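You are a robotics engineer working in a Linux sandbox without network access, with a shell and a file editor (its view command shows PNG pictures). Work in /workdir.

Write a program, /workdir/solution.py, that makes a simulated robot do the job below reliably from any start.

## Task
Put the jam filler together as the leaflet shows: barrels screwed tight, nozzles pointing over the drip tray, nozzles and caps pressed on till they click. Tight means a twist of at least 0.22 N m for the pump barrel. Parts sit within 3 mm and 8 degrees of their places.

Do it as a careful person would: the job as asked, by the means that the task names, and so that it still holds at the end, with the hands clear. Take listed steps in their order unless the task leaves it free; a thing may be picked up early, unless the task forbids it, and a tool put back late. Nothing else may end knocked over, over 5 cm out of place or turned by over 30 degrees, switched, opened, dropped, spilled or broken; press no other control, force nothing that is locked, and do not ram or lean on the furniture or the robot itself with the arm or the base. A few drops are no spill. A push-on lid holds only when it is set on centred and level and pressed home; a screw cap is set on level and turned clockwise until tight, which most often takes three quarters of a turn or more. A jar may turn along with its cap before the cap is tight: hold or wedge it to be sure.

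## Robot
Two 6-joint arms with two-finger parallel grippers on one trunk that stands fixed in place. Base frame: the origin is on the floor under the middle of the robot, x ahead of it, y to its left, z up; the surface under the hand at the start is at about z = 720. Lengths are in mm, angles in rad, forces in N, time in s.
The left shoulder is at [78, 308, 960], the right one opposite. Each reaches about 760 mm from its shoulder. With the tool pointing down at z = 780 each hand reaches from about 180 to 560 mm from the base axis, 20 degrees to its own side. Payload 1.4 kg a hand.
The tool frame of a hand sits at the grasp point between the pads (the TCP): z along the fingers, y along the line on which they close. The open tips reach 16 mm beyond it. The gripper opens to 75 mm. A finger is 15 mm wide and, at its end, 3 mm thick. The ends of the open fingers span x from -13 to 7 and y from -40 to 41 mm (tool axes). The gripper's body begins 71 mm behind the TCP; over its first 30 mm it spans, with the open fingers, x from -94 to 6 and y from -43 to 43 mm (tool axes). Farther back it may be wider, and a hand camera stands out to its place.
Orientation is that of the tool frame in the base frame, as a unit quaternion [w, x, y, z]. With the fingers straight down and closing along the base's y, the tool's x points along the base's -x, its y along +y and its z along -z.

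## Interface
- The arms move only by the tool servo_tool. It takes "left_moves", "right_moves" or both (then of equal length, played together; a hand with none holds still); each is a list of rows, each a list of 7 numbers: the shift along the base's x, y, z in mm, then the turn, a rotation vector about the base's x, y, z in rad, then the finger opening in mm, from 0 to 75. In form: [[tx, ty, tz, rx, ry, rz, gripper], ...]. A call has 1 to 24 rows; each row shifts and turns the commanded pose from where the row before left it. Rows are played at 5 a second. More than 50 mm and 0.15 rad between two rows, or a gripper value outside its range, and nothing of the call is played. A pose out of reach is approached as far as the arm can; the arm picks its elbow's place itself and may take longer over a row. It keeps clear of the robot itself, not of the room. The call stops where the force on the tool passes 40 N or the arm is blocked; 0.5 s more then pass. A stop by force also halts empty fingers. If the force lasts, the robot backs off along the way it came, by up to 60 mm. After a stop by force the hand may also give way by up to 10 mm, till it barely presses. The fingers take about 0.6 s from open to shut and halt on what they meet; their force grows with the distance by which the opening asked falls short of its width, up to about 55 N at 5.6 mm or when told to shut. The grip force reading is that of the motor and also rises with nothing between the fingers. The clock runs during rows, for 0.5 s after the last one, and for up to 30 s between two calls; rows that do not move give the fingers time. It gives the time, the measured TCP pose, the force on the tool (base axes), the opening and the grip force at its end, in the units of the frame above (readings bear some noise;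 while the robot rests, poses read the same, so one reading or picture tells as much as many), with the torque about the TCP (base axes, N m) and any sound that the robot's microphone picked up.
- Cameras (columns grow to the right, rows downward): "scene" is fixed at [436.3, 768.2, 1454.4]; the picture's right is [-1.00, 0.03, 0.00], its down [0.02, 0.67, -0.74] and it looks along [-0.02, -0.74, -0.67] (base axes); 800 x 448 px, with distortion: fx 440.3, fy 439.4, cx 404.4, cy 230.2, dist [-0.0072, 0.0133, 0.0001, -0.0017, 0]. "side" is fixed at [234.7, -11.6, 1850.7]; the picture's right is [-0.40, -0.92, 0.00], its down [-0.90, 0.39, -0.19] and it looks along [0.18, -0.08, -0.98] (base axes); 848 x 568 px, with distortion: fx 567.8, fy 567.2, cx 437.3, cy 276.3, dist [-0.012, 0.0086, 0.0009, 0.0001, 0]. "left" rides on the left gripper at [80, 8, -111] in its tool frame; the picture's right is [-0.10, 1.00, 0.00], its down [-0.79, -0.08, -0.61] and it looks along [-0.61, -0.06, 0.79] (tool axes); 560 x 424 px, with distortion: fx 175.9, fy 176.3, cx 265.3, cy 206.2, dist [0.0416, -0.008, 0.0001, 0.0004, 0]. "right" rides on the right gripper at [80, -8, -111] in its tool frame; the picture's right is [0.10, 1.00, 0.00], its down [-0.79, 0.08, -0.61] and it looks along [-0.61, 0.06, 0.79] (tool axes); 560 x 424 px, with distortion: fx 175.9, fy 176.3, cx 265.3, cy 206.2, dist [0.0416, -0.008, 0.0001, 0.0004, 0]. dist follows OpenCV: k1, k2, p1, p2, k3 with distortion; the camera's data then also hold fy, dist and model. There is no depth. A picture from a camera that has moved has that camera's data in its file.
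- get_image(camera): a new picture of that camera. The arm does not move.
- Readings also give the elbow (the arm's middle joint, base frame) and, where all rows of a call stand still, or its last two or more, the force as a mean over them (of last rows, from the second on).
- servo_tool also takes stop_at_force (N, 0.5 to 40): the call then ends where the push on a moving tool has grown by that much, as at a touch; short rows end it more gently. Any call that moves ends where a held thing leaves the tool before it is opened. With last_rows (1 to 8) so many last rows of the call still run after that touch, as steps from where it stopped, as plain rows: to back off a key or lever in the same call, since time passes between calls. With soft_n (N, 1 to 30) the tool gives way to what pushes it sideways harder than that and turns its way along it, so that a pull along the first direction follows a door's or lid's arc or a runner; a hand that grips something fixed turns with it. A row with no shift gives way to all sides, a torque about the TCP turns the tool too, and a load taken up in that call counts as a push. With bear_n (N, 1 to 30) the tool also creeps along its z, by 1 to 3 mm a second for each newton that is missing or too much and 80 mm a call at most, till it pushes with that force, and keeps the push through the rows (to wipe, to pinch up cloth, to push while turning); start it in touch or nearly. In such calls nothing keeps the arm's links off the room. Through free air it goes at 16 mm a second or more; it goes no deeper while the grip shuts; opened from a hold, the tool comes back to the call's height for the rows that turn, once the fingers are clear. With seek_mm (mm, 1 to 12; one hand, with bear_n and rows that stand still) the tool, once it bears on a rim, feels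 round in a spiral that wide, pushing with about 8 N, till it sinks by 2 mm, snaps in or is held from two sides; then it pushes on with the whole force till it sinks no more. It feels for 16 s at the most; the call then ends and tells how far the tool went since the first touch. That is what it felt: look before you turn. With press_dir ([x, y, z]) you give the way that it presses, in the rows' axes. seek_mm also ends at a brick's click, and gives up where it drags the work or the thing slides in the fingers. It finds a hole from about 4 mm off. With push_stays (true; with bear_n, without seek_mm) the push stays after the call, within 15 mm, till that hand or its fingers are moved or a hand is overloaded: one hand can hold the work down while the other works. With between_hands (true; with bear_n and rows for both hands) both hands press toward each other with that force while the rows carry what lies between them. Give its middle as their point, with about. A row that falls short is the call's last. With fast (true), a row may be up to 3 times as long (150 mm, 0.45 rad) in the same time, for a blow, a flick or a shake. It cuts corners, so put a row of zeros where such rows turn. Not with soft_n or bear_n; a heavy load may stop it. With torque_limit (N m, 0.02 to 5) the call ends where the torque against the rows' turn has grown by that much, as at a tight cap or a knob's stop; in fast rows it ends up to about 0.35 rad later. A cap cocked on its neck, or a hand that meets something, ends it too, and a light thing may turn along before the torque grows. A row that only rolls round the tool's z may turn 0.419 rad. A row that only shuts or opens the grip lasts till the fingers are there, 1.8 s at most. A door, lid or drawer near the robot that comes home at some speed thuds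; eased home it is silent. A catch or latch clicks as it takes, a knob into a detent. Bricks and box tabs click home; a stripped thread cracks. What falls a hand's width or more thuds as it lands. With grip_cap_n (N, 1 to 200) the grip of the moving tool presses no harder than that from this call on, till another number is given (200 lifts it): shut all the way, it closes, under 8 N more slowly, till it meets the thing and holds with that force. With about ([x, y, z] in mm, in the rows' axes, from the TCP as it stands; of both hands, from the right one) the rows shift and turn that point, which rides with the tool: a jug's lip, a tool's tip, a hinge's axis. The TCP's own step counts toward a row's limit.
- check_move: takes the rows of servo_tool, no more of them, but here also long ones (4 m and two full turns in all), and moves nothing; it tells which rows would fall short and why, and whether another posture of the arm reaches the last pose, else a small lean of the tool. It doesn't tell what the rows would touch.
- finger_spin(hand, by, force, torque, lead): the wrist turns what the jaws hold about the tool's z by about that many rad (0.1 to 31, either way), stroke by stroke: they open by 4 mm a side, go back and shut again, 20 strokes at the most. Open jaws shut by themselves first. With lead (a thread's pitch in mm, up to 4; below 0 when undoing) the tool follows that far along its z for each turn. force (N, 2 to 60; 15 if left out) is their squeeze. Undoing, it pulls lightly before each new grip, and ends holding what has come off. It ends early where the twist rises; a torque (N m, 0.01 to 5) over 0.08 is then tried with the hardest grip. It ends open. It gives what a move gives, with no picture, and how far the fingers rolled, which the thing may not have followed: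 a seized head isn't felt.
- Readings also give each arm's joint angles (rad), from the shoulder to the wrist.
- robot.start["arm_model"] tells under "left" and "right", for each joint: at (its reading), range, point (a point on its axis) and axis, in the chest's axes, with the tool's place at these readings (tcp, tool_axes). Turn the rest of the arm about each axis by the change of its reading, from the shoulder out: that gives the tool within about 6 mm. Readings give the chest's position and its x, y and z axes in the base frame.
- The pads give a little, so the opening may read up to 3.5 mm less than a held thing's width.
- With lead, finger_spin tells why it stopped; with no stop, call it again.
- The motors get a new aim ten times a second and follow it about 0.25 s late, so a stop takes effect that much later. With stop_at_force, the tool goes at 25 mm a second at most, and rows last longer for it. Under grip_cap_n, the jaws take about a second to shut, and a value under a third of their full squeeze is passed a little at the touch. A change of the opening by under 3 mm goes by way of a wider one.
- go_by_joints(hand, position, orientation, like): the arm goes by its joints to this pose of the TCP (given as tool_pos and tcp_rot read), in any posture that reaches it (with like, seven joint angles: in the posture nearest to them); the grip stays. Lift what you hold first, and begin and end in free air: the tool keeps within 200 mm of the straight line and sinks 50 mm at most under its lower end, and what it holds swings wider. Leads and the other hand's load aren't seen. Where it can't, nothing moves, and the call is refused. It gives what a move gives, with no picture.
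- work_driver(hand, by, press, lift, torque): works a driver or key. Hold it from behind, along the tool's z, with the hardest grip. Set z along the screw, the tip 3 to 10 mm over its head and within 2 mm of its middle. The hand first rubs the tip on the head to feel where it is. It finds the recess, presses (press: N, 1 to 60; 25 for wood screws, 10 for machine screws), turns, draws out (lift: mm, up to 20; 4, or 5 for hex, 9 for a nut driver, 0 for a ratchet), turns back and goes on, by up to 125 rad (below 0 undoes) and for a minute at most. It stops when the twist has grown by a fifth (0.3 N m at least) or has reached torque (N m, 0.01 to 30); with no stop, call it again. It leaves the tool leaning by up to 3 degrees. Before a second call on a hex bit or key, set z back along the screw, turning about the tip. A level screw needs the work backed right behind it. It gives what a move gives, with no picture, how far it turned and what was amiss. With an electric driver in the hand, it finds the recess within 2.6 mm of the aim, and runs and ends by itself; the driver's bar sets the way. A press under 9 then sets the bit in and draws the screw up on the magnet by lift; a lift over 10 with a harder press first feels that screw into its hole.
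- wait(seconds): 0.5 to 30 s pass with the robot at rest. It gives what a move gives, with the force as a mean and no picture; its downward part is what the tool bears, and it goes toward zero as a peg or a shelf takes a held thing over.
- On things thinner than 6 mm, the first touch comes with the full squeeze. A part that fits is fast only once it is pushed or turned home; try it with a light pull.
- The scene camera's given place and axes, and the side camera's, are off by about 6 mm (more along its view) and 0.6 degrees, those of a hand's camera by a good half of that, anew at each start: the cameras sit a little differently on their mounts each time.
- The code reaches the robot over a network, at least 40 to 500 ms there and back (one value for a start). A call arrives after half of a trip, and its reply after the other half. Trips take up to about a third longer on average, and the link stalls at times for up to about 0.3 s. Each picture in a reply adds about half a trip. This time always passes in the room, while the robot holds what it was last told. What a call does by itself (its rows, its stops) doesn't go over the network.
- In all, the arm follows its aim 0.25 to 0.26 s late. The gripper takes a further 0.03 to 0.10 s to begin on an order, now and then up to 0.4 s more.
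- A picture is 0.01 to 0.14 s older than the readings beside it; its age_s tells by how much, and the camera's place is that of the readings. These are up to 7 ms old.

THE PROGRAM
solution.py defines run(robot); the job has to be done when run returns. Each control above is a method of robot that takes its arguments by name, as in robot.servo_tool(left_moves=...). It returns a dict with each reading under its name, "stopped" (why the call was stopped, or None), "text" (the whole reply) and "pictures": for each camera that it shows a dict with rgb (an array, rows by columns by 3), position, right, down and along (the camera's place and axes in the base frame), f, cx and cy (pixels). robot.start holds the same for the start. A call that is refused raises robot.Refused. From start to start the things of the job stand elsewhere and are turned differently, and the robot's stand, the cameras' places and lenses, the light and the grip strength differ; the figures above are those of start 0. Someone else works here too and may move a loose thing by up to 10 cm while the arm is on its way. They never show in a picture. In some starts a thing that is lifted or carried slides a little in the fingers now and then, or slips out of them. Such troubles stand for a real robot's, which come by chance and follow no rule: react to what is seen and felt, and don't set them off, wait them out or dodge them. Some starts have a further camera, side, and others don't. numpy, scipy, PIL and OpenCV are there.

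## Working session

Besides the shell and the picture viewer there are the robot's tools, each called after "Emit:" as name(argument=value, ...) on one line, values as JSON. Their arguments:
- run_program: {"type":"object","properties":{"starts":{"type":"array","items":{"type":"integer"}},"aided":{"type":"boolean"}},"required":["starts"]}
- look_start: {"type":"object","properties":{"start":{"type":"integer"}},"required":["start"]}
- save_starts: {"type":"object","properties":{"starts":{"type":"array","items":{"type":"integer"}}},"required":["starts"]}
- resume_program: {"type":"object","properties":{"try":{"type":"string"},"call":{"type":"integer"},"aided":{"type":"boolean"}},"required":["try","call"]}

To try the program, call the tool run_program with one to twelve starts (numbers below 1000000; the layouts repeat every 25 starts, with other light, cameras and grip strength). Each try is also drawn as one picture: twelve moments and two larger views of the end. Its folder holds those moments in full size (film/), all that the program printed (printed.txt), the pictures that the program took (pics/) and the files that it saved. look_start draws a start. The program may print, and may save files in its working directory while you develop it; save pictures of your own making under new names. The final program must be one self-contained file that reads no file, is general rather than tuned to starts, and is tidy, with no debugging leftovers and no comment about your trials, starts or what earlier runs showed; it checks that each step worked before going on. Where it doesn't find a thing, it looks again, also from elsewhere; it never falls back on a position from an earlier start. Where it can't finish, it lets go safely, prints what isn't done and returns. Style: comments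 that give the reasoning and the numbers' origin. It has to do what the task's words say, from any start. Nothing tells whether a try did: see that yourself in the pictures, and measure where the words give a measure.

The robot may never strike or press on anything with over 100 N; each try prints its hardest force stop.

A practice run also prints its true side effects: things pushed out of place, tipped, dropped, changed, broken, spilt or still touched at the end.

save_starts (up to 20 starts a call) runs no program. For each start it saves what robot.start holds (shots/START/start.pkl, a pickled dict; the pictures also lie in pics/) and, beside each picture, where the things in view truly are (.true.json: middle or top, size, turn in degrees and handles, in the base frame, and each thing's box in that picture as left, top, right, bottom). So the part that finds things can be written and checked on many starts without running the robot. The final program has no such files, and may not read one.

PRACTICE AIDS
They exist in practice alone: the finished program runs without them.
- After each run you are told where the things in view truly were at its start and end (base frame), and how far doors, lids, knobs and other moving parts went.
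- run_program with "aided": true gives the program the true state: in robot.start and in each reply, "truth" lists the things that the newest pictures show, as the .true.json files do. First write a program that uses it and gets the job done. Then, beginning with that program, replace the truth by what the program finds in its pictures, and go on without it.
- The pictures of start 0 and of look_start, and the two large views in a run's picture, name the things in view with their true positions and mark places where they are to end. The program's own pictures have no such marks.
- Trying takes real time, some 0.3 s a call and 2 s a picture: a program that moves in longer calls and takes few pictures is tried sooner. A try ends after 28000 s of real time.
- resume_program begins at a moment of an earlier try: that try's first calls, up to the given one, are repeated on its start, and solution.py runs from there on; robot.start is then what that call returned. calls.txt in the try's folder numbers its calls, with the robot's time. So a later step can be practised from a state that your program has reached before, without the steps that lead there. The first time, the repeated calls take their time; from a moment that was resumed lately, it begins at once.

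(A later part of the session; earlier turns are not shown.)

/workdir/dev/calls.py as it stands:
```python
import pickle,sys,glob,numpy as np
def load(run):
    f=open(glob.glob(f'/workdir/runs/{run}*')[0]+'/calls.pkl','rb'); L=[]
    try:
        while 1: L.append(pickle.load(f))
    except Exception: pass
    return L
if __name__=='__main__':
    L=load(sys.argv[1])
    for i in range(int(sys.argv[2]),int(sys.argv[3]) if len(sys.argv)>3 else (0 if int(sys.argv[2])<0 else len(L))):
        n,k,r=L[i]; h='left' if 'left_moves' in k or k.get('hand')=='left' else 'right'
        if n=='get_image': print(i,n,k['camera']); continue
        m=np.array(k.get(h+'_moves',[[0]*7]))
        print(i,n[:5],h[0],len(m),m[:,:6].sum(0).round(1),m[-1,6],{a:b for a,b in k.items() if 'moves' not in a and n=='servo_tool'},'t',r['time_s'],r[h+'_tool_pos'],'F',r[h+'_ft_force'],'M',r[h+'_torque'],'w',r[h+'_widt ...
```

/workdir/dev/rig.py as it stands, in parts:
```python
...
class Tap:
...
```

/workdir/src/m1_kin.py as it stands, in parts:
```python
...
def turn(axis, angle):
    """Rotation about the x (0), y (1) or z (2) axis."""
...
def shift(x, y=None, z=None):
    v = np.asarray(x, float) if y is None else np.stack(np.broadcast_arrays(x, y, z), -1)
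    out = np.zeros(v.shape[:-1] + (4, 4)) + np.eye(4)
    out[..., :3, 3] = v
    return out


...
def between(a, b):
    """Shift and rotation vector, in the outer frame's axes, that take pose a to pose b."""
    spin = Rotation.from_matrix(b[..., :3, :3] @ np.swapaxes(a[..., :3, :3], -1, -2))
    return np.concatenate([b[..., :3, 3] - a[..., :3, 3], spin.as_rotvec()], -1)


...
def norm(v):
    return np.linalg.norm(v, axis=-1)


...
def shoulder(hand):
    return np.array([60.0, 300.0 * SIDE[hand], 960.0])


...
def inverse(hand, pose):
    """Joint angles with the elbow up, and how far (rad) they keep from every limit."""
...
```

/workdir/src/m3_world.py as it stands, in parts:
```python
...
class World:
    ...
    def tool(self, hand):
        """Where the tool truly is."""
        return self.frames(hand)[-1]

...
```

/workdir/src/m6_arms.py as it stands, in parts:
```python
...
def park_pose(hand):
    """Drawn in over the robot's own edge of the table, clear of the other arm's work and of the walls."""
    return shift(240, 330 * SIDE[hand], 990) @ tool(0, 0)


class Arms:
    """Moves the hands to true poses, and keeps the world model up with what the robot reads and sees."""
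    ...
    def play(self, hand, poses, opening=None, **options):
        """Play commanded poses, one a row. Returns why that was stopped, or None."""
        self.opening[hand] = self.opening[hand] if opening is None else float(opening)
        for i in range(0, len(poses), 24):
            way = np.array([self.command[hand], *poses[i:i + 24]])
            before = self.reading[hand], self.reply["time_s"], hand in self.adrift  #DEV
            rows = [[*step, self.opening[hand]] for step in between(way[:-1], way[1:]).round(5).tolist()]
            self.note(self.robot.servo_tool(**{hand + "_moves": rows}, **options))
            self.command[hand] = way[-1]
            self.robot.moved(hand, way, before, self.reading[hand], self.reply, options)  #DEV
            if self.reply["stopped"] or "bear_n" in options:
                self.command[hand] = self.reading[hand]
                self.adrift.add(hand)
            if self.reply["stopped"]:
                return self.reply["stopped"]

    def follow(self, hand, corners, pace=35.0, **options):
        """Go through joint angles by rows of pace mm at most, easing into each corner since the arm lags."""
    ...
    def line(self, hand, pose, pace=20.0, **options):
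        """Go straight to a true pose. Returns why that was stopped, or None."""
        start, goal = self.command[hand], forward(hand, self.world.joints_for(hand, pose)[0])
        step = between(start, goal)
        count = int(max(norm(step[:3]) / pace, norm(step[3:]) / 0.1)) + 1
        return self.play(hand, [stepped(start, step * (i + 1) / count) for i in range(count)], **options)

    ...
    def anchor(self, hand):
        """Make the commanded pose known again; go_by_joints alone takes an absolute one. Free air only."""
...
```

Emit:
resume_program(try="012_start0", call=330, aided=true)

```text
start 0: the program crashed; ended at 964 s after 186 calls; force stops 0; side effects: none; picture: runs/013_start0/film.png
truly, at the start (base frame, mm): drip tray middle [428.0, -446.0, 729.0], turned 161.0 degrees; pump valve middle [651.0, 127.0, 730.0], turned 143.0 degrees; seal ring middle [562.0, 221.0, 724.0], turned 20.0 degrees; piston middle [477.0, 92.0, 769.0], turned -19.0 degrees; pump valve middle [653.0, 61.0, 730.0], turned 76.0 degrees; seal ring middle [642.0, 222.0, 724.0], turned -45.0 degrees; piston middle [580.0, 140.0, 769.0], turned 22.0 degrees; push bar middle [349.0, -51.0, 732.0], turned -97.0 degrees; jam hopper middle [643.0, -284.0, 787.0], turned -77.0 degrees; follower plate middle [419.0, -278.0, 750.0], turned 171.0 degrees; hopper lid middle [578.0, 357.0, 736.0], turned -137.0 degrees; pump barrel middle [674.0, -129.0, 755.0], turned -10.0 degrees; piston cap middle [410.0, 259.0, 731.0], turned -8.0 degrees; filling nozzle middle [531.0, -253.0, 747.0], turned -77.0 degrees; pump barrel middle [347.0, 246.0, 755.0], turned -29.0 degrees; piston cap middle [340.0, -274.0, 731.0], turned 107.0 degrees
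truly, at the end (base frame, mm): drip tray middle [425.0, -49.0, 740.0], turned -89.0 degrees; seal ring middle [515.0, 11.0, 769.0], turned -9.0 degrees; piston middle [516.0, 10.0, 836.0], turned -35.0 degrees; pump valve middle [515.0, -109.0, 775.0], turned 58.0 degrees; seal ring middle [514.0, -109.0, 769.0], turned -83.0 degrees; piston middle [580.0, 140.0, 769.0], turned 22.0 degrees; push bar middle [349.0, -51.0, 732.0], turned -97.0 degrees; jam hopper middle [643.0, -284.0, 787.0], turned -77.0 degrees; follower plate middle [419.0, -279.0, 750.0], turned 170.0 degrees; hopper lid middle [578.0, 357.0, 736.0], turned -137.0 degrees; pump barrel middle [507.0, -232.0, 742.0], turned -150.0 degrees; piston cap middle [410.0, 259.0, 731.0], turned -8.0 degrees; filling nozzle middle [448.0, -72.0, 784.0], turned -90.0 degrees; pump barrel middle [515.0, 10.0, 808.0], turned -61.0 degrees; piston cap middle [340.0, -274.0, 731.0], turned 107.0 degrees; filling nozzle middle [448.0, -28.0, 784.0], turned -89.0 degrees
Traceback (most recent call last):
  File "solution.py", line 7, in run
    part,plan,goal,entry=x.choose(i); h=plan.hand
                         ~~~~~~~~^^^
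  File "/workdir/dev/x1.py", line 45, in choose
    s.log(f'### {i} {kind} {plan.hand} tilt {np.degrees(plan.grip.tilt):.0f} cost {plan.cost:.1f} at',w.pose(part)[:3,3])
                                                        ^^^^^^^^^^^^^^
AttributeError: 'NoneType' object has no attribute 'tilt'
```

```bash
cd /workdir; grep -v "rim  *t" $(ls -d runs/* | tail -1)/log.txt | cut -c1-220
```

```text
331 ### 8 barrel right tilt 40 cost 2.0 at [ 673.6 -128.8  719.1]
334   LOOK hover part 75/0.49 base 56/0.64
336   LOOK near part 71/0.58 base 46/0.62
338   grasp err [ 0.5 -0.5  1.4] [-0.2 -0.   0.1]
341   w 40.9 in hand change [-0.9 -0.1 -0.1] [ 0.  -0.1 -0. ] model lean 1.6 z753.4 c[672.0, -130.0, 788.0] z[753.0, 824.0] yaw-10.0 tilt1
345   near off[-1.2 -6.2 12.4] rot[-0.8  0.4 -1.1] z72.4 part 60/0.67 base 79/0.75 | truth c[514.0, -115.0, 828.0] z[792.0, 863.0] yaw66.0 tilt1
345 == checkpoint 8a
346   rim off[-0.1 -3.8  6.5] rot[-0.8  0.5 -0.9] z66.5 part 60/0.67 base 79/0.75 | truth c[515.0, -114.0, 822.0] z[787.0, 858.0] yaw66.0 tilt1
347   push t567.4 e[-1.1 -2.4  7.9] F[0.1, -5.2, 14.3] M[-0.16, -0.1, -0.03] w40.9 g54.8 
347   push off[-0.5 -1.5  4.9] rot[ 0.4  0.8 -1. ] z64.9 part 60/0.67 base 79/0.75 | truth c[516.0, -114.0, 822.0] z[787.0, 857.0] yaw66.0 tilt1
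348   seek t584.3 e[0. 0. 0.] F[4.3, -0.9, 4.5] M[0.07, 0.02, 0.03] w40.9 g55.2  the right went: [-3.1, -4.6, -0.2]
348   seek off[-1.1 -5.1  6.1] rot[ 2.4 -1.9  0.3] z66.1 part 60/0.67 base 79/0.75 | truth c[513.0, -118.0, 822.0] z[785.0, 859.0] yaw67.0 tilt3
349 strokes tilt [ 25. -75. 120.]
353   LOOK  part 75/0.18 base 99/0.62
357 stroke 0 z62.0 part 75/0.18 base 99/0.62 hand -194 barrel 0 M-0.02>0.06 off[-1.1 -0.4  1.9]   773.0 [425.0, -49.0] -89.0
362   LOOK  part 75/0.18 base 99/0.64
366 stroke 1 z62.1 part 75/0.18 base 99/0.64 hand -193 barrel 0 M-0.03>0.04 off[3.6 1.6 2.8]   773.0 [425.0, -49.0] -89.0
371   LOOK  part 75/0.15 base 99/0.61
375 stroke 2 z62.2 part 75/0.15 base 99/0.61 hand -193 barrel 0 M-0.04>-0.03 off[1.1 2.  1.6]   773.0 [425.0, -49.0] -89.0
380   LOOK  part 75/0.20 base 99/0.61
384 stroke 3 z62.4 part 75/0.20 base 99/0.61 hand -194 barrel 0 M-0.02>-0.01 off[-0.4 -0.2  3. ]   773.0 [425.0, -49.0] -89.0
389   LOOK  part 75/0.19 base 99/0.61
393 stroke 4 z63.0 part 75/0.19 base 99/0.61 hand -194 barrel 0 M0.01>0.05 off[0.9 1.1 2.7]   773.0 [425.0, -49.0] -89.0
398   LOOK  part 75/0.17 base 99/0.60
402 stroke 5 z63.3 part 75/0.17 base 99/0.60 hand -193 barrel 0 M0.02>0.05 off[1.4 2.8 3. ]   773.0 [425.0, -49.0] -89.0
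407   LOOK  part 75/0.18 base 99/0.63
411 stroke 6 z63.1 part 75/0.18 base 99/0.63 hand -194 barrel 0 M-0.05>0.01 off[1.6 1.7 3.4]   773.0 [425.0, -49.0] -89.0
416   LOOK  part 75/0.18 base 99/0.61
420 stroke 7 z63.6 part 75/0.18 base 99/0.61 hand -193 barrel 0 M-0.02>0.05 off[3.3 2.5 3.9]   773.0 [425.0, -49.0] -89.0
425   LOOK  part 75/0.17 base 99/0.60
429 stroke 8 z63.1 part 75/0.17 base 99/0.60 hand -193 barrel 0 M-0.03>0.05 off[4.  2.6 3.1]   773.0 [425.0, -49.0] -89.0
434   LOOK  part 75/0.15 base 99/0.64
438 stroke 9 z63.9 part 75/0.15 base 99/0.64 hand -194 barrel 0 M0.02>0.02 off[0.2 1.4 3.7]   773.0 [425.0, -49.0] -89.0
443   LOOK  part 75/0.16 base 99/0.56
447 stroke 10 z64.4 part 75/0.16 base 99/0.56 hand -194 barrel 0 M0.01>0.03 off[-0.6 -0.3  2.2]   773.0 [425.0, -49.0] -89.0
452   LOOK  part 75/0.14 base 100/0.64
456 stroke 11 z65.4 part 75/0.14 base 100/0.64 hand -193 barrel 0 M-0.01>0.03 off[3.2 1.7 3.9]   773.0 [425.0, -49.0] -89.0
461   LOOK  part 75/0.14 base 99/0.62
465 stroke 12 z65.7 part 75/0.14 base 99/0.62 hand -193 barrel 0 M-0.07>0.05 off[4.2 3.3 3.6]   773.0 [425.0, -49.0] -89.0
470   LOOK  part 75/0.15 base 98/0.65
474 stroke 13 z66.2 part 75/0.15 base 98/0.65 hand -193 barrel 0 M-0.02>0.01 off[3.5 2.6 4.9]   773.0 [425.0, -49.0] -89.0
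479   LOOK  part 75/0.14 base 100/0.68
483 stroke 14 z66.5 part 75/0.14 base 100/0.68 hand -193 barrel 0 M0.01>-0.03 off[3.9 2.  5.1]   773.0 [425.0, -49.0] -89.0
488   LOOK  part 75/0.13 base 99/0.68
492 stroke 15 z66.6 part 75/0.13 base 99/0.68 hand -194 barrel 0 M-0.01>0.0 off[2.9 2.8 4. ]   773.0 [425.0, -49.0] -89.0
495 == checkpoint 8b
495 ### 9 piston right tilt 30 cost 3.1 at [477.2  92.5 720.8]
502   grasp err [  0.1  -2.8 -17.2] [0.  0.7 0.1]
505   w 12.8 in hand change [-1.5  0.4  1.1] [-0.4 -0.8  0.2] model lean 1.7 z741.0 c[477.0, 90.0, 790.0] z[740.0, 839.0] yaw-19.0 tilt1
509   near off[-6.2 -0.6 51.7] rot[0.4 1.3 1.2] z121.7 part 48/0.87 base 57/0.81 | truth c[508.0, 9.0, 892.0] z[842.0, 941.0] yaw-37.0 tilt1
509 == checkpoint 9a
510   rim off[-2.5  0.2 49.4] rot[0.8 0.4 1.2] z119.4 part 48/0.87 base 57/0.81 | truth c[509.0, 10.0, 892.0] z[841.0, 942.0] yaw-36.0 tilt3
511   push t958.5 e[  5.2   2.4 -12.6] F[1.8, 0.6, 1.5] M[-0.02, -0.03, 0.0] w12.8 g54.5 
511   push off[ 7.2  4.4 30.3] rot[ 1.3 -1.   0.8] z100.3 part 48/0.87 base 57/0.81 | truth c[519.0, 11.0, 869.0] z[818.0, 921.0] yaw-35.0 tilt7
512   down t960.8 e[0. 0. 0.] F[-4.3, -2.8, -0.8] M[0.03, -0.04, -0.02] w12.8 g55.2 stopped in row 8 (right hand): the force on the tool changed by as much as 
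513   LOOK in part 16/0.52 base 60/0.83
513   in off[7.3 3.9 6.1] rot[ 1.5 -1.   0.4] z76.1 part 16/0.52 base 60/0.83 | truth c[519.0, 12.0, 846.0] z[795.0, 897.0] yaw-35.0 tilt6
516   LOOK after part 39/0.44 base 57/0.83
516   after off[5.1 3.1 7.8] rot[ 1.  -0.3  0.4] z77.8 part 39/0.44 base 57/0.83 | truth c[516.0, 10.0, 836.0] z[787.0, 885.0] yaw-35.0 tilt0
516 == checkpoint 9b
```

```bash
cd /workdir; cat > dev/mv.py <<'E'
from util import *
import glob
def moves(run):
    L=[]
    for d in glob.glob(f'/workdir/runs/{run}*'):
        try:
            f=open(d+'/moves.pkl','rb')
            while 1: L.append(pickle.load(f))
        except Exception: pass
    return L
if __name__=='__main__':
  for n,h,way,before,read,t,F,st,opt,wd in moves(sys.argv[1]):
    if int(sys.argv[2])<=n<=int(sys.argv[3]):
        q,room=inverse(h,way); qr=inverse(h,read)[0]
        print(n,h[0],len(way)-1,'dt%.1f'%(t-before[1]),'to',way[-1][:3,3],'e',between(way[-1],read)[:3],'q',np.round(q[-1],2).tolist(),'dq',np.round((q[-1]-q[max(0,len(q)-3)])*1e3).astype(int).tolist(),'eq',np.round((qr-q[-1])*1e3).astype(int).tolist(),'room %.2f'%room.min(),(st or '')[:30])
E
cd dev; python mv.py 013 494 516; python - <<'E'
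from calls import load
L=load('013')
for i in range(165,184):
    t=[l[:200] for l in L[i][2]['text'].split('\n') if not l.startswith(('left_','right_','chest','time_s','right joints allow','left joints allow'))]
    if t and L[i][0]!='get_image': print(i+330,t)
E
```

```text
494 r 1 dt0.9 to [ 514.4 -112.   844.7] e [-1.7  0.9 -0.4] q [0.44, 1.09, 0.7, 1.45, 1.97, 1.8] dq [0, -12, 24, -23, 2, -23] eq [3, 9, -15, 18, -2, 13] room 0.06 
495 r 2 dt1.1 to [ 512.3 -111.3  884.2] e [  2.2   0.8 -20.8] q [0.45, 1.16, 0.4, 1.69, 1.97, 1.81] dq [3, 74, -302, 240, -2, 13] eq [-1, -71, 222, -168, 0, -7] room -0.16 
496 r 24 dt7.5 to [ 426.8   15.9 1002.1] e [ -2.7  -2.9 -17.8] q [0.7, 0.68, 0.83, 1.23, 1.63, 0.39] dq [29, 94, -129, -39, -48, -210] eq [-6, -43, 144, -94, -7, 25] room -0.16 
497 r 10 dt2.7 to [475.1  87.4 843.1] e [  0.4  -1.4 -17.1] q [0.74, 0.97, 0.98, 0.68, 1.56, 0.07] dq [0, 30, 68, -99, 0, 0] eq [-6, 21, 27, -40, -11, 2] room 0.19 
499 r 2 dt1.4 to [474.8  88.4 813.5] e [ -0.1  -2.4 -15.3] q [0.74, 1.0, 1.04, 0.59, 1.56, 0.08] dq [0, 32, 59, -91, -5, 8] eq [-6, 20, 22, -35, -10, -5] room 0.54 
501 r 2 dt1.5 to [475.   88.3 793.7] e [  0.7  -2.8 -16.9] q [0.74, 1.03, 1.07, 0.53, 1.55, 0.08] dq [-1, 27, 30, -57, -1, 0] eq [-8, 28, 13, -33, -12, -4] room 0.60 
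503 r 1 dt1.5 to [475.   88.3 793.7] e [  1.2  -1.6 -16.8] q [0.74, 1.03, 1.07, 0.53, 1.55, 0.08] dq [0, 0, 0, 0, 0, 0] eq [-7, 27, 18, -43, -14, -5] room 0.63 
504 r 2 dt1.1 to [475.9  86.4 822.2] e [  1.3  -0.1 -22.7] q [0.73, 0.99, 1.02, 0.61, 1.54, 0.08] dq [-7, -38, -43, 82, -14, -5] eq [-5, 27, 42, -75, -10, 0] room 0.58 
506 r 11 dt3.3 to [509.7   5.7 922.5] e [ -5.2  -1.3 -22.4] q [0.6, 0.84, 0.89, 0.92, 1.65, 0.24] dq [0, -21, 140, -120, 0, 0] eq [-3, 0, 82, -58, -27, -18] room 0.25 
508 r 2 dt1.7 to [510.4   6.4 907. ] e [ -4.7  -2.2 -10.8] q [0.61, 0.83, 0.97, 0.84, 1.66, 0.24] dq [3, -9, 80, -79, 7, -4] eq [-6, -5, 47, -25, -27, -14] room 0.45 
510 r 3 dt1.6 to [511.3   6.  896.8] e [-3.2 -1.4 -3.4] q [0.6, 0.84, 0.99, 0.81, 1.66, 0.24] dq [-1, 5, 17, -20, 1, 0] eq [-6, -21, 52, -34, -27, -15] room 0.53 
511 r 4 dt1.5 to [511.3   6.  886.9] e [  5.2   2.4 -12.6] q [0.6, 0.85, 1.03, 0.77, 1.66, 0.24] dq [0, 2, 17, -18, 0, 0] eq [-6, 2, 56, -87, -18, -14] room 0.55 
512 r 10 dt2.3 to [510.3   5.5 840. ] e [ 6.3  3.9 11.5] q [0.6, 0.87, 1.17, 0.61, 1.66, 0.24] dq [0, 9, 23, -31, 0, 0] eq [-4, -14, -9, -15, -15, -13] room 0.59 stopped in row 8 (right hand):
514 r 1 dt1.4 to [516.6   9.4 851.5] e [-1.1 -1.6  1.7] q [0.6, 0.86, 1.16, 0.6, 1.64, 0.22] dq [0, 0, 0, 0, 0, 0] eq [-1, 0, -11, 21, 3, 2] room 0.72 
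515 r 3 dt1.3 to [515.2   7.6 893.4] e [ 3.2  1.  -1.5] q [0.6, 0.83, 1.03, 0.75, 1.65, 0.23] dq [0, -15, -86, 108, 2, 1] eq [-3, 5, -1, -15, -4, -3] room 0.59 
495 ['right hand out of reach, approached as far as the arm can: row 2 (row 2: joint 4 at its end (1 is at the shoulder); short by 21.0 mm and 0.017 rad)']
512 ["stopped in row 8 (right hand): the force on the tool changed by as much as was asked; the commanded pose now lies on the row's line, as far along as the tool got"]
```

```bash
cd /workdir; python - <<'E'
s=open('src/m6_arms.py').read()
s=s.replace('''            if self.reply["stopped"] or "bear_n" in options:''','''            if self.reply["stopped"] or "bear_n" in options or "out of reach" in self.reply["text"]:''')
open('src/m6_arms.py','w').write(s)
E
cat > solution.py <<'E'
import sys; sys.path[:0]=['/workdir/src','/workdir/dev']
from x1 import *
def run(robot):
    A=Arms(Tap(robot)); w=A.world; rng=np.random.default_rng(int(robot.start['left_tool_pos'][1])); R=[]
    for h in HANDS: A.follow(h,[inverse(h,park_pose(h))[0]])
    for h in HANDS:
        for trial in range(20):
            gain,step=[(0,0),(.4,0),(.8,0),(.4,.7),(.8,.7)][trial%5]
            while 1:
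                p=np.array([rng.uniform(440,560),SIDE[h]*rng.uniform(-10,140),865]); d=p-shoulder(h)
                T=shift(p)@tool(np.arctan2(d[1],d[0])+rng.uniform(-.3,.3),rng.uniform(.1,.6))
                if inverse(h,shift(0,0,25)@T)[1]>.2: break
            side=turn(2,rng.choice([-.15,.25])*SIDE[h]); S=shift(shoulder(h))@side@shift(-shoulder(h))@shift(0,0,25)@T
            A.follow(h,[inverse(h,S)[0],inverse(h,shift(0,0,25)@T)[0]]); A.anchor(h); time.sleep(.8)
            A.line(h,shift(0,0,9)@T,pace=10); miss=lambda z:(shift(0,0,z)@T-w.tool(h))[:3,3]; m=[miss(9)]; time.sleep(.8)
            trim=gain*m[0]
            for k in range(5):
                z=3+step*(2-k); A.line(h,shift(trim)@shift(0,0,z)@T,pace=4); m.append(miss(z))
                if norm(m[-1][:2])<.8 and k>0: break
                trim+=gain*m[-1]
            A.line(h,shift(trim)@shift(0,0,-2)@T,pace=3); m.append(miss(-2))
            R.append((h,gain,step,np.array(m)@turn(2,np.arctan2(d[1],d[0]))[:3,:3])); pickle.dump(R,open('R.pkl','wb'))
        A.follow(h,[inverse(h,park_pose(h))[0]])
E
```

```text
(no output)
```

Emit:
run_program(starts=[1,7], aided=true)

```text
start 1: the program ran to its end; ended at 386 s after 238 calls; force stops 0; side effects: none; picture: runs/014_start1/film.png
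truly, at the start (base frame, mm): drip tray middle [369.0, -256.0, 729.0], turned -89.0 degrees; pump valve middle [589.0, 124.0, 730.0], turned 113.0 degrees; seal ring middle [600.0, 286.0, 724.0], turned 9.0 degrees; piston middle [529.0, 280.0, 769.0], turned -9.0 degrees; pump valve middle [338.0, 189.0, 730.0], turned 88.0 degrees; seal ring middle [463.0, 145.0, 724.0], turned 75.0 degrees; piston middle [669.0, 217.0, 769.0], turned -102.0 degrees; push bar middle [334.0, -38.0, 732.0], turned -83.0 degrees; jam hopper middle [650.0, -264.0, 787.0], turned -94.0 degrees; follower plate middle [455.0, -304.0, 750.0], turned -93.0 degrees; hopper lid middle [507.0, 412.0, 736.0], turned 106.0 degrees; pump barrel middle [440.0, 221.0, 755.0], turned -25.0 degrees; piston cap middle [534.0, 164.0, 731.0], turned 0.0 degrees; filling nozzle middle [552.0, -202.0, 747.0], turned -94.0 degrees; pump barrel middle [666.0, 122.0, 755.0], turned 154.0 degrees; piston cap middle [346.0, 103.0, 731.0], turned 73.0 degrees
truly, at the end (base frame, mm): drip tray middle [369.0, -256.0, 729.0], turned -89.0 degrees; pump valve middle [589.0, 124.0, 730.0], turned 113.0 degrees; seal ring middle [600.0, 286.0, 724.0], turned 9.0 degrees; piston middle [529.0, 280.0, 769.0], turned -9.0 degrees; pump valve middle [338.0, 189.0, 730.0], turned 88.0 degrees; seal ring middle [463.0, 145.0, 724.0], turned 75.0 degrees; piston middle [669.0, 217.0, 769.0], turned -102.0 degrees; push bar middle [334.0, -38.0, 732.0], turned -83.0 degrees; jam hopper middle [650.0, -264.0, 787.0], turned -94.0 degrees; follower plate middle [455.0, -304.0, 750.0], turned -93.0 degrees; hopper lid middle [507.0, 412.0, 736.0], turned 106.0 degrees; pump barrel middle [440.0, 221.0, 755.0], turned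 -25.0 degrees; piston cap middle [534.0, 164.0, 731.0], turned 0.0 degrees; filling nozzle middle [552.0, -202.0, 747.0], turned -94.0 degrees; pump barrel middle [666.0, 122.0, 755.0], turned 154.0 degrees; piston cap middle [346.0, 103.0, 731.0], turned 73.0 degrees

start 7: the program ran to its end; ended at 463 s after 260 calls; force stops 0; side effects: none; picture: runs/014_start7/film.png
truly, at the start (base frame, mm): drip tray middle [295.0, -252.0, 729.0], turned 106.0 degrees; pump valve middle [310.0, 252.0, 730.0], turned -169.0 degrees; seal ring middle [378.0, 135.0, 724.0], turned -101.0 degrees; piston middle [360.0, 227.0, 769.0], turned 178.0 degrees; pump valve middle [304.0, 173.0, 730.0], turned -95.0 degrees; seal ring middle [284.0, 79.0, 724.0], turned -152.0 degrees; piston middle [608.0, 310.0, 769.0], turned 174.0 degrees; push bar middle [305.0, -94.0, 732.0], turned -87.0 degrees; jam hopper middle [598.0, -257.0, 787.0], turned -91.0 degrees; follower plate middle [398.0, -223.0, 750.0], turned -91.0 degrees; hopper lid middle [505.0, 429.0, 736.0], turned 5.0 degrees; pump barrel middle [634.0, 87.0, 755.0], turned 151.0 degrees; piston cap middle [496.0, 246.0, 731.0], turned -74.0 degrees; filling nozzle middle [497.0, -200.0, 747.0], turned -91.0 degrees; pump barrel middle [557.0, 153.0, 755.0], turned 82.0 degrees; piston cap middle [377.0, -362.0, 731.0], turned -15.0 degrees
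truly, at the end (base frame, mm): drip tray middle [295.0, -252.0, 729.0], turned 106.0 degrees; pump valve middle [310.0, 252.0, 730.0], turned -169.0 degrees; seal ring middle [378.0, 135.0, 724.0], turned -101.0 degrees; piston middle [360.0, 227.0, 769.0], turned 178.0 degrees; pump valve middle [304.0, 173.0, 730.0], turned -95.0 degrees; seal ring middle [284.0, 79.0, 724.0], turned -152.0 degrees; piston middle [608.0, 310.0, 769.0], turned 174.0 degrees; push bar middle [305.0, -94.0, 732.0], turned -87.0 degrees; jam hopper middle [598.0, -257.0, 787.0], turned -91.0 degrees; follower plate middle [398.0, -223.0, 750.0], turned -91.0 degrees; hopper lid middle [505.0, 429.0, 736.0], turned 5.0 degrees; pump barrel middle [634.0, 87.0, 755.0], turned 151.0 degrees; piston cap middle [496.0, 246.0, 731.0], turned -74.0 degrees; filling nozzle middle [497.0, -200.0, 747.0], turned -91.0 degrees; pump barrel middle [557.0, 153.0, 755.0], turned 82.0 degrees; piston cap middle [377.0, -362.0, 731.0], turned -15.0 degrees
```

```bash
cd /workdir; python - <<'E'
import pickle,glob,numpy as np
np.set_printoptions(precision=1,suppress=True,linewidth=200)
R=sum([pickle.load(open(f,'rb')) for f in glob.glob('runs/014*/R.pkl')],[])
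for key in sorted({r[1:3] for r in R}):
    M=[r[3] for r in R if r[1:3]==key]; F=np.array([m[-1] for m in M]); G=np.array([m[-2] for m in M]); Z=np.array([m[0] for m in M])
    print(key,'n%.1f'%np.mean([len(m)-2 for m in M]),'first',Z.mean(0),Z.std(0),'gate',G.mean(0),G.std(0),'final',F.mean(0),F.std(0),np.sort(np.hypot(F[:,0],F[:,1])))
for r in R[:10]: print(r[1:3],r[3].T.round(1).tolist())
E
```

```text
(0, 0) n5.0 first [ 2.7 -0.4 -1.5] [1.  1.3 1.1] gate [ 1.5 -0.4 -1.3] [0.5 1.2 0.8] final [ 1.5 -0.3 -1.7] [0.7 1.3 0.9] [1.  1.5 1.6 1.6 1.8 1.9 1.9 1.9 1.9 2.  2.  2.3 2.7 2.8 3.2 3.3]
(0.4, 0) n3.0 first [ 2.6 -0.1 -1.7] [0.9 1.2 0.8] gate [-0.1 -0.2 -0.1] [0.6 0.3 0.7] final [ 0.  -0.1 -0.8] [0.4 0.6 0.7] [0.3 0.3 0.4 0.4 0.4 0.4 0.5 0.5 0.6 0.6 0.6 0.7 0.9 1.  1.1 1.2]
(0.4, 0.7) n2.4 first [ 2.7  0.1 -0.8] [0.9 1.  2.7] gate [ 0.2  0.1 -0.4] [0.3 0.3 0.8] final [-0.   0.1 -1.1] [0.7 0.5 0.8] [0.1 0.1 0.3 0.3 0.3 0.3 0.5 0.5 0.5 0.6 1.  1.  1.  1.1 1.9 2. ]
(0.8, 0) n2.7 first [ 1.9 -0.2 -1.3] [0.9 0.7 2. ] gate [-0.8 -0.  -0.1] [1.3 0.3 1.7] final [ 0.4 -0.2  0.2] [1.5 0.6 2. ] [0.3 0.6 0.6 0.7 0.7 0.8 0.8 0.9 1.  1.  1.  1.3 1.5 2.  3.8 4.2]
(0.8, 0.7) n2.5 first [ 2.1 -0.1 -1.5] [0.9 1.1 1.4] gate [-0.1 -0.   0.5] [0.9 0.3 1.1] final [-0.1 -0.2 -0. ] [1.1 0.5 1.3] [0.1 0.2 0.4 0.5 0.5 0.8 0.9 1.  1.  1.2 1.3 1.3 1.3 1.7 2.3 2.3]
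(0, 0) [[3.8, 1.9, 1.5, 1.6, 1.6, 1.7, 1.7], [-1.5, -1.1, -1.2, -1.2, -1.2, -1.1, -0.9], [-1.5, -1.5, -1.5, -1.4, -1.3, -1.2, -2.1]]
(0.4, 0) [[1.4, 1.0, 1.2, -0.2, -0.1], [0.3, 0.3, -0.1, 0.5, 0.6], [-2.0, -1.0, 0.1, 0.1, -0.4]]
(0.8, 0) [[1.9, 0.1, -0.7, -0.7], [-0.1, -0.6, -0.3, 0.0], [-0.9, -0.2, 0.4, -0.2]]
(0.4, 0.7) [[2.3, 0.9, 0.0, -0.1, -0.3], [1.0, 0.4, 1.0, 0.6, -0.0], [-2.3, -1.1, 0.6, -0.2, -0.1]]
(0.8, 0.7) [[2.9, -0.1, -0.5, -0.0], [0.9, 0.0, 0.2, 0.5], [-2.3, -1.2, 0.4, 0.5]]
(0, 0) [[1.1, 0.7, 0.4, 0.4, 0.5, 0.6, 0.0], [-3.4, -2.7, -2.7, -2.7, -2.8, -2.9, -2.3], [-1.5, -2.9, -2.8, -2.7, -2.6, -2.5, -2.2]]
(0.4, 0) [[2.8, 0.1, -0.7, -0.7, -0.1], [1.9, 1.0, 0.3, 0.2, 0.4], [-3.3, -0.9, -0.7, -0.6, -1.1]]
(0.8, 0) [[0.4, -0.1, -0.6, 0.9], [0.5, -0.0, -0.1, -0.1], [-2.7, 0.0, 0.1, 0.7]]
(0.4, 0.7) [[2.6, 0.4, -0.0, -0.4], [-0.5, -0.5, 0.4, 0.3], [-3.9, -2.1, -1.7, -0.6]]
(0.8, 0.7) [[0.9, -1.0, 0.5, 1.7], [1.4, -1.0, 0.1, -0.0], [-2.8, -0.2, 2.3, 2.4]]
```

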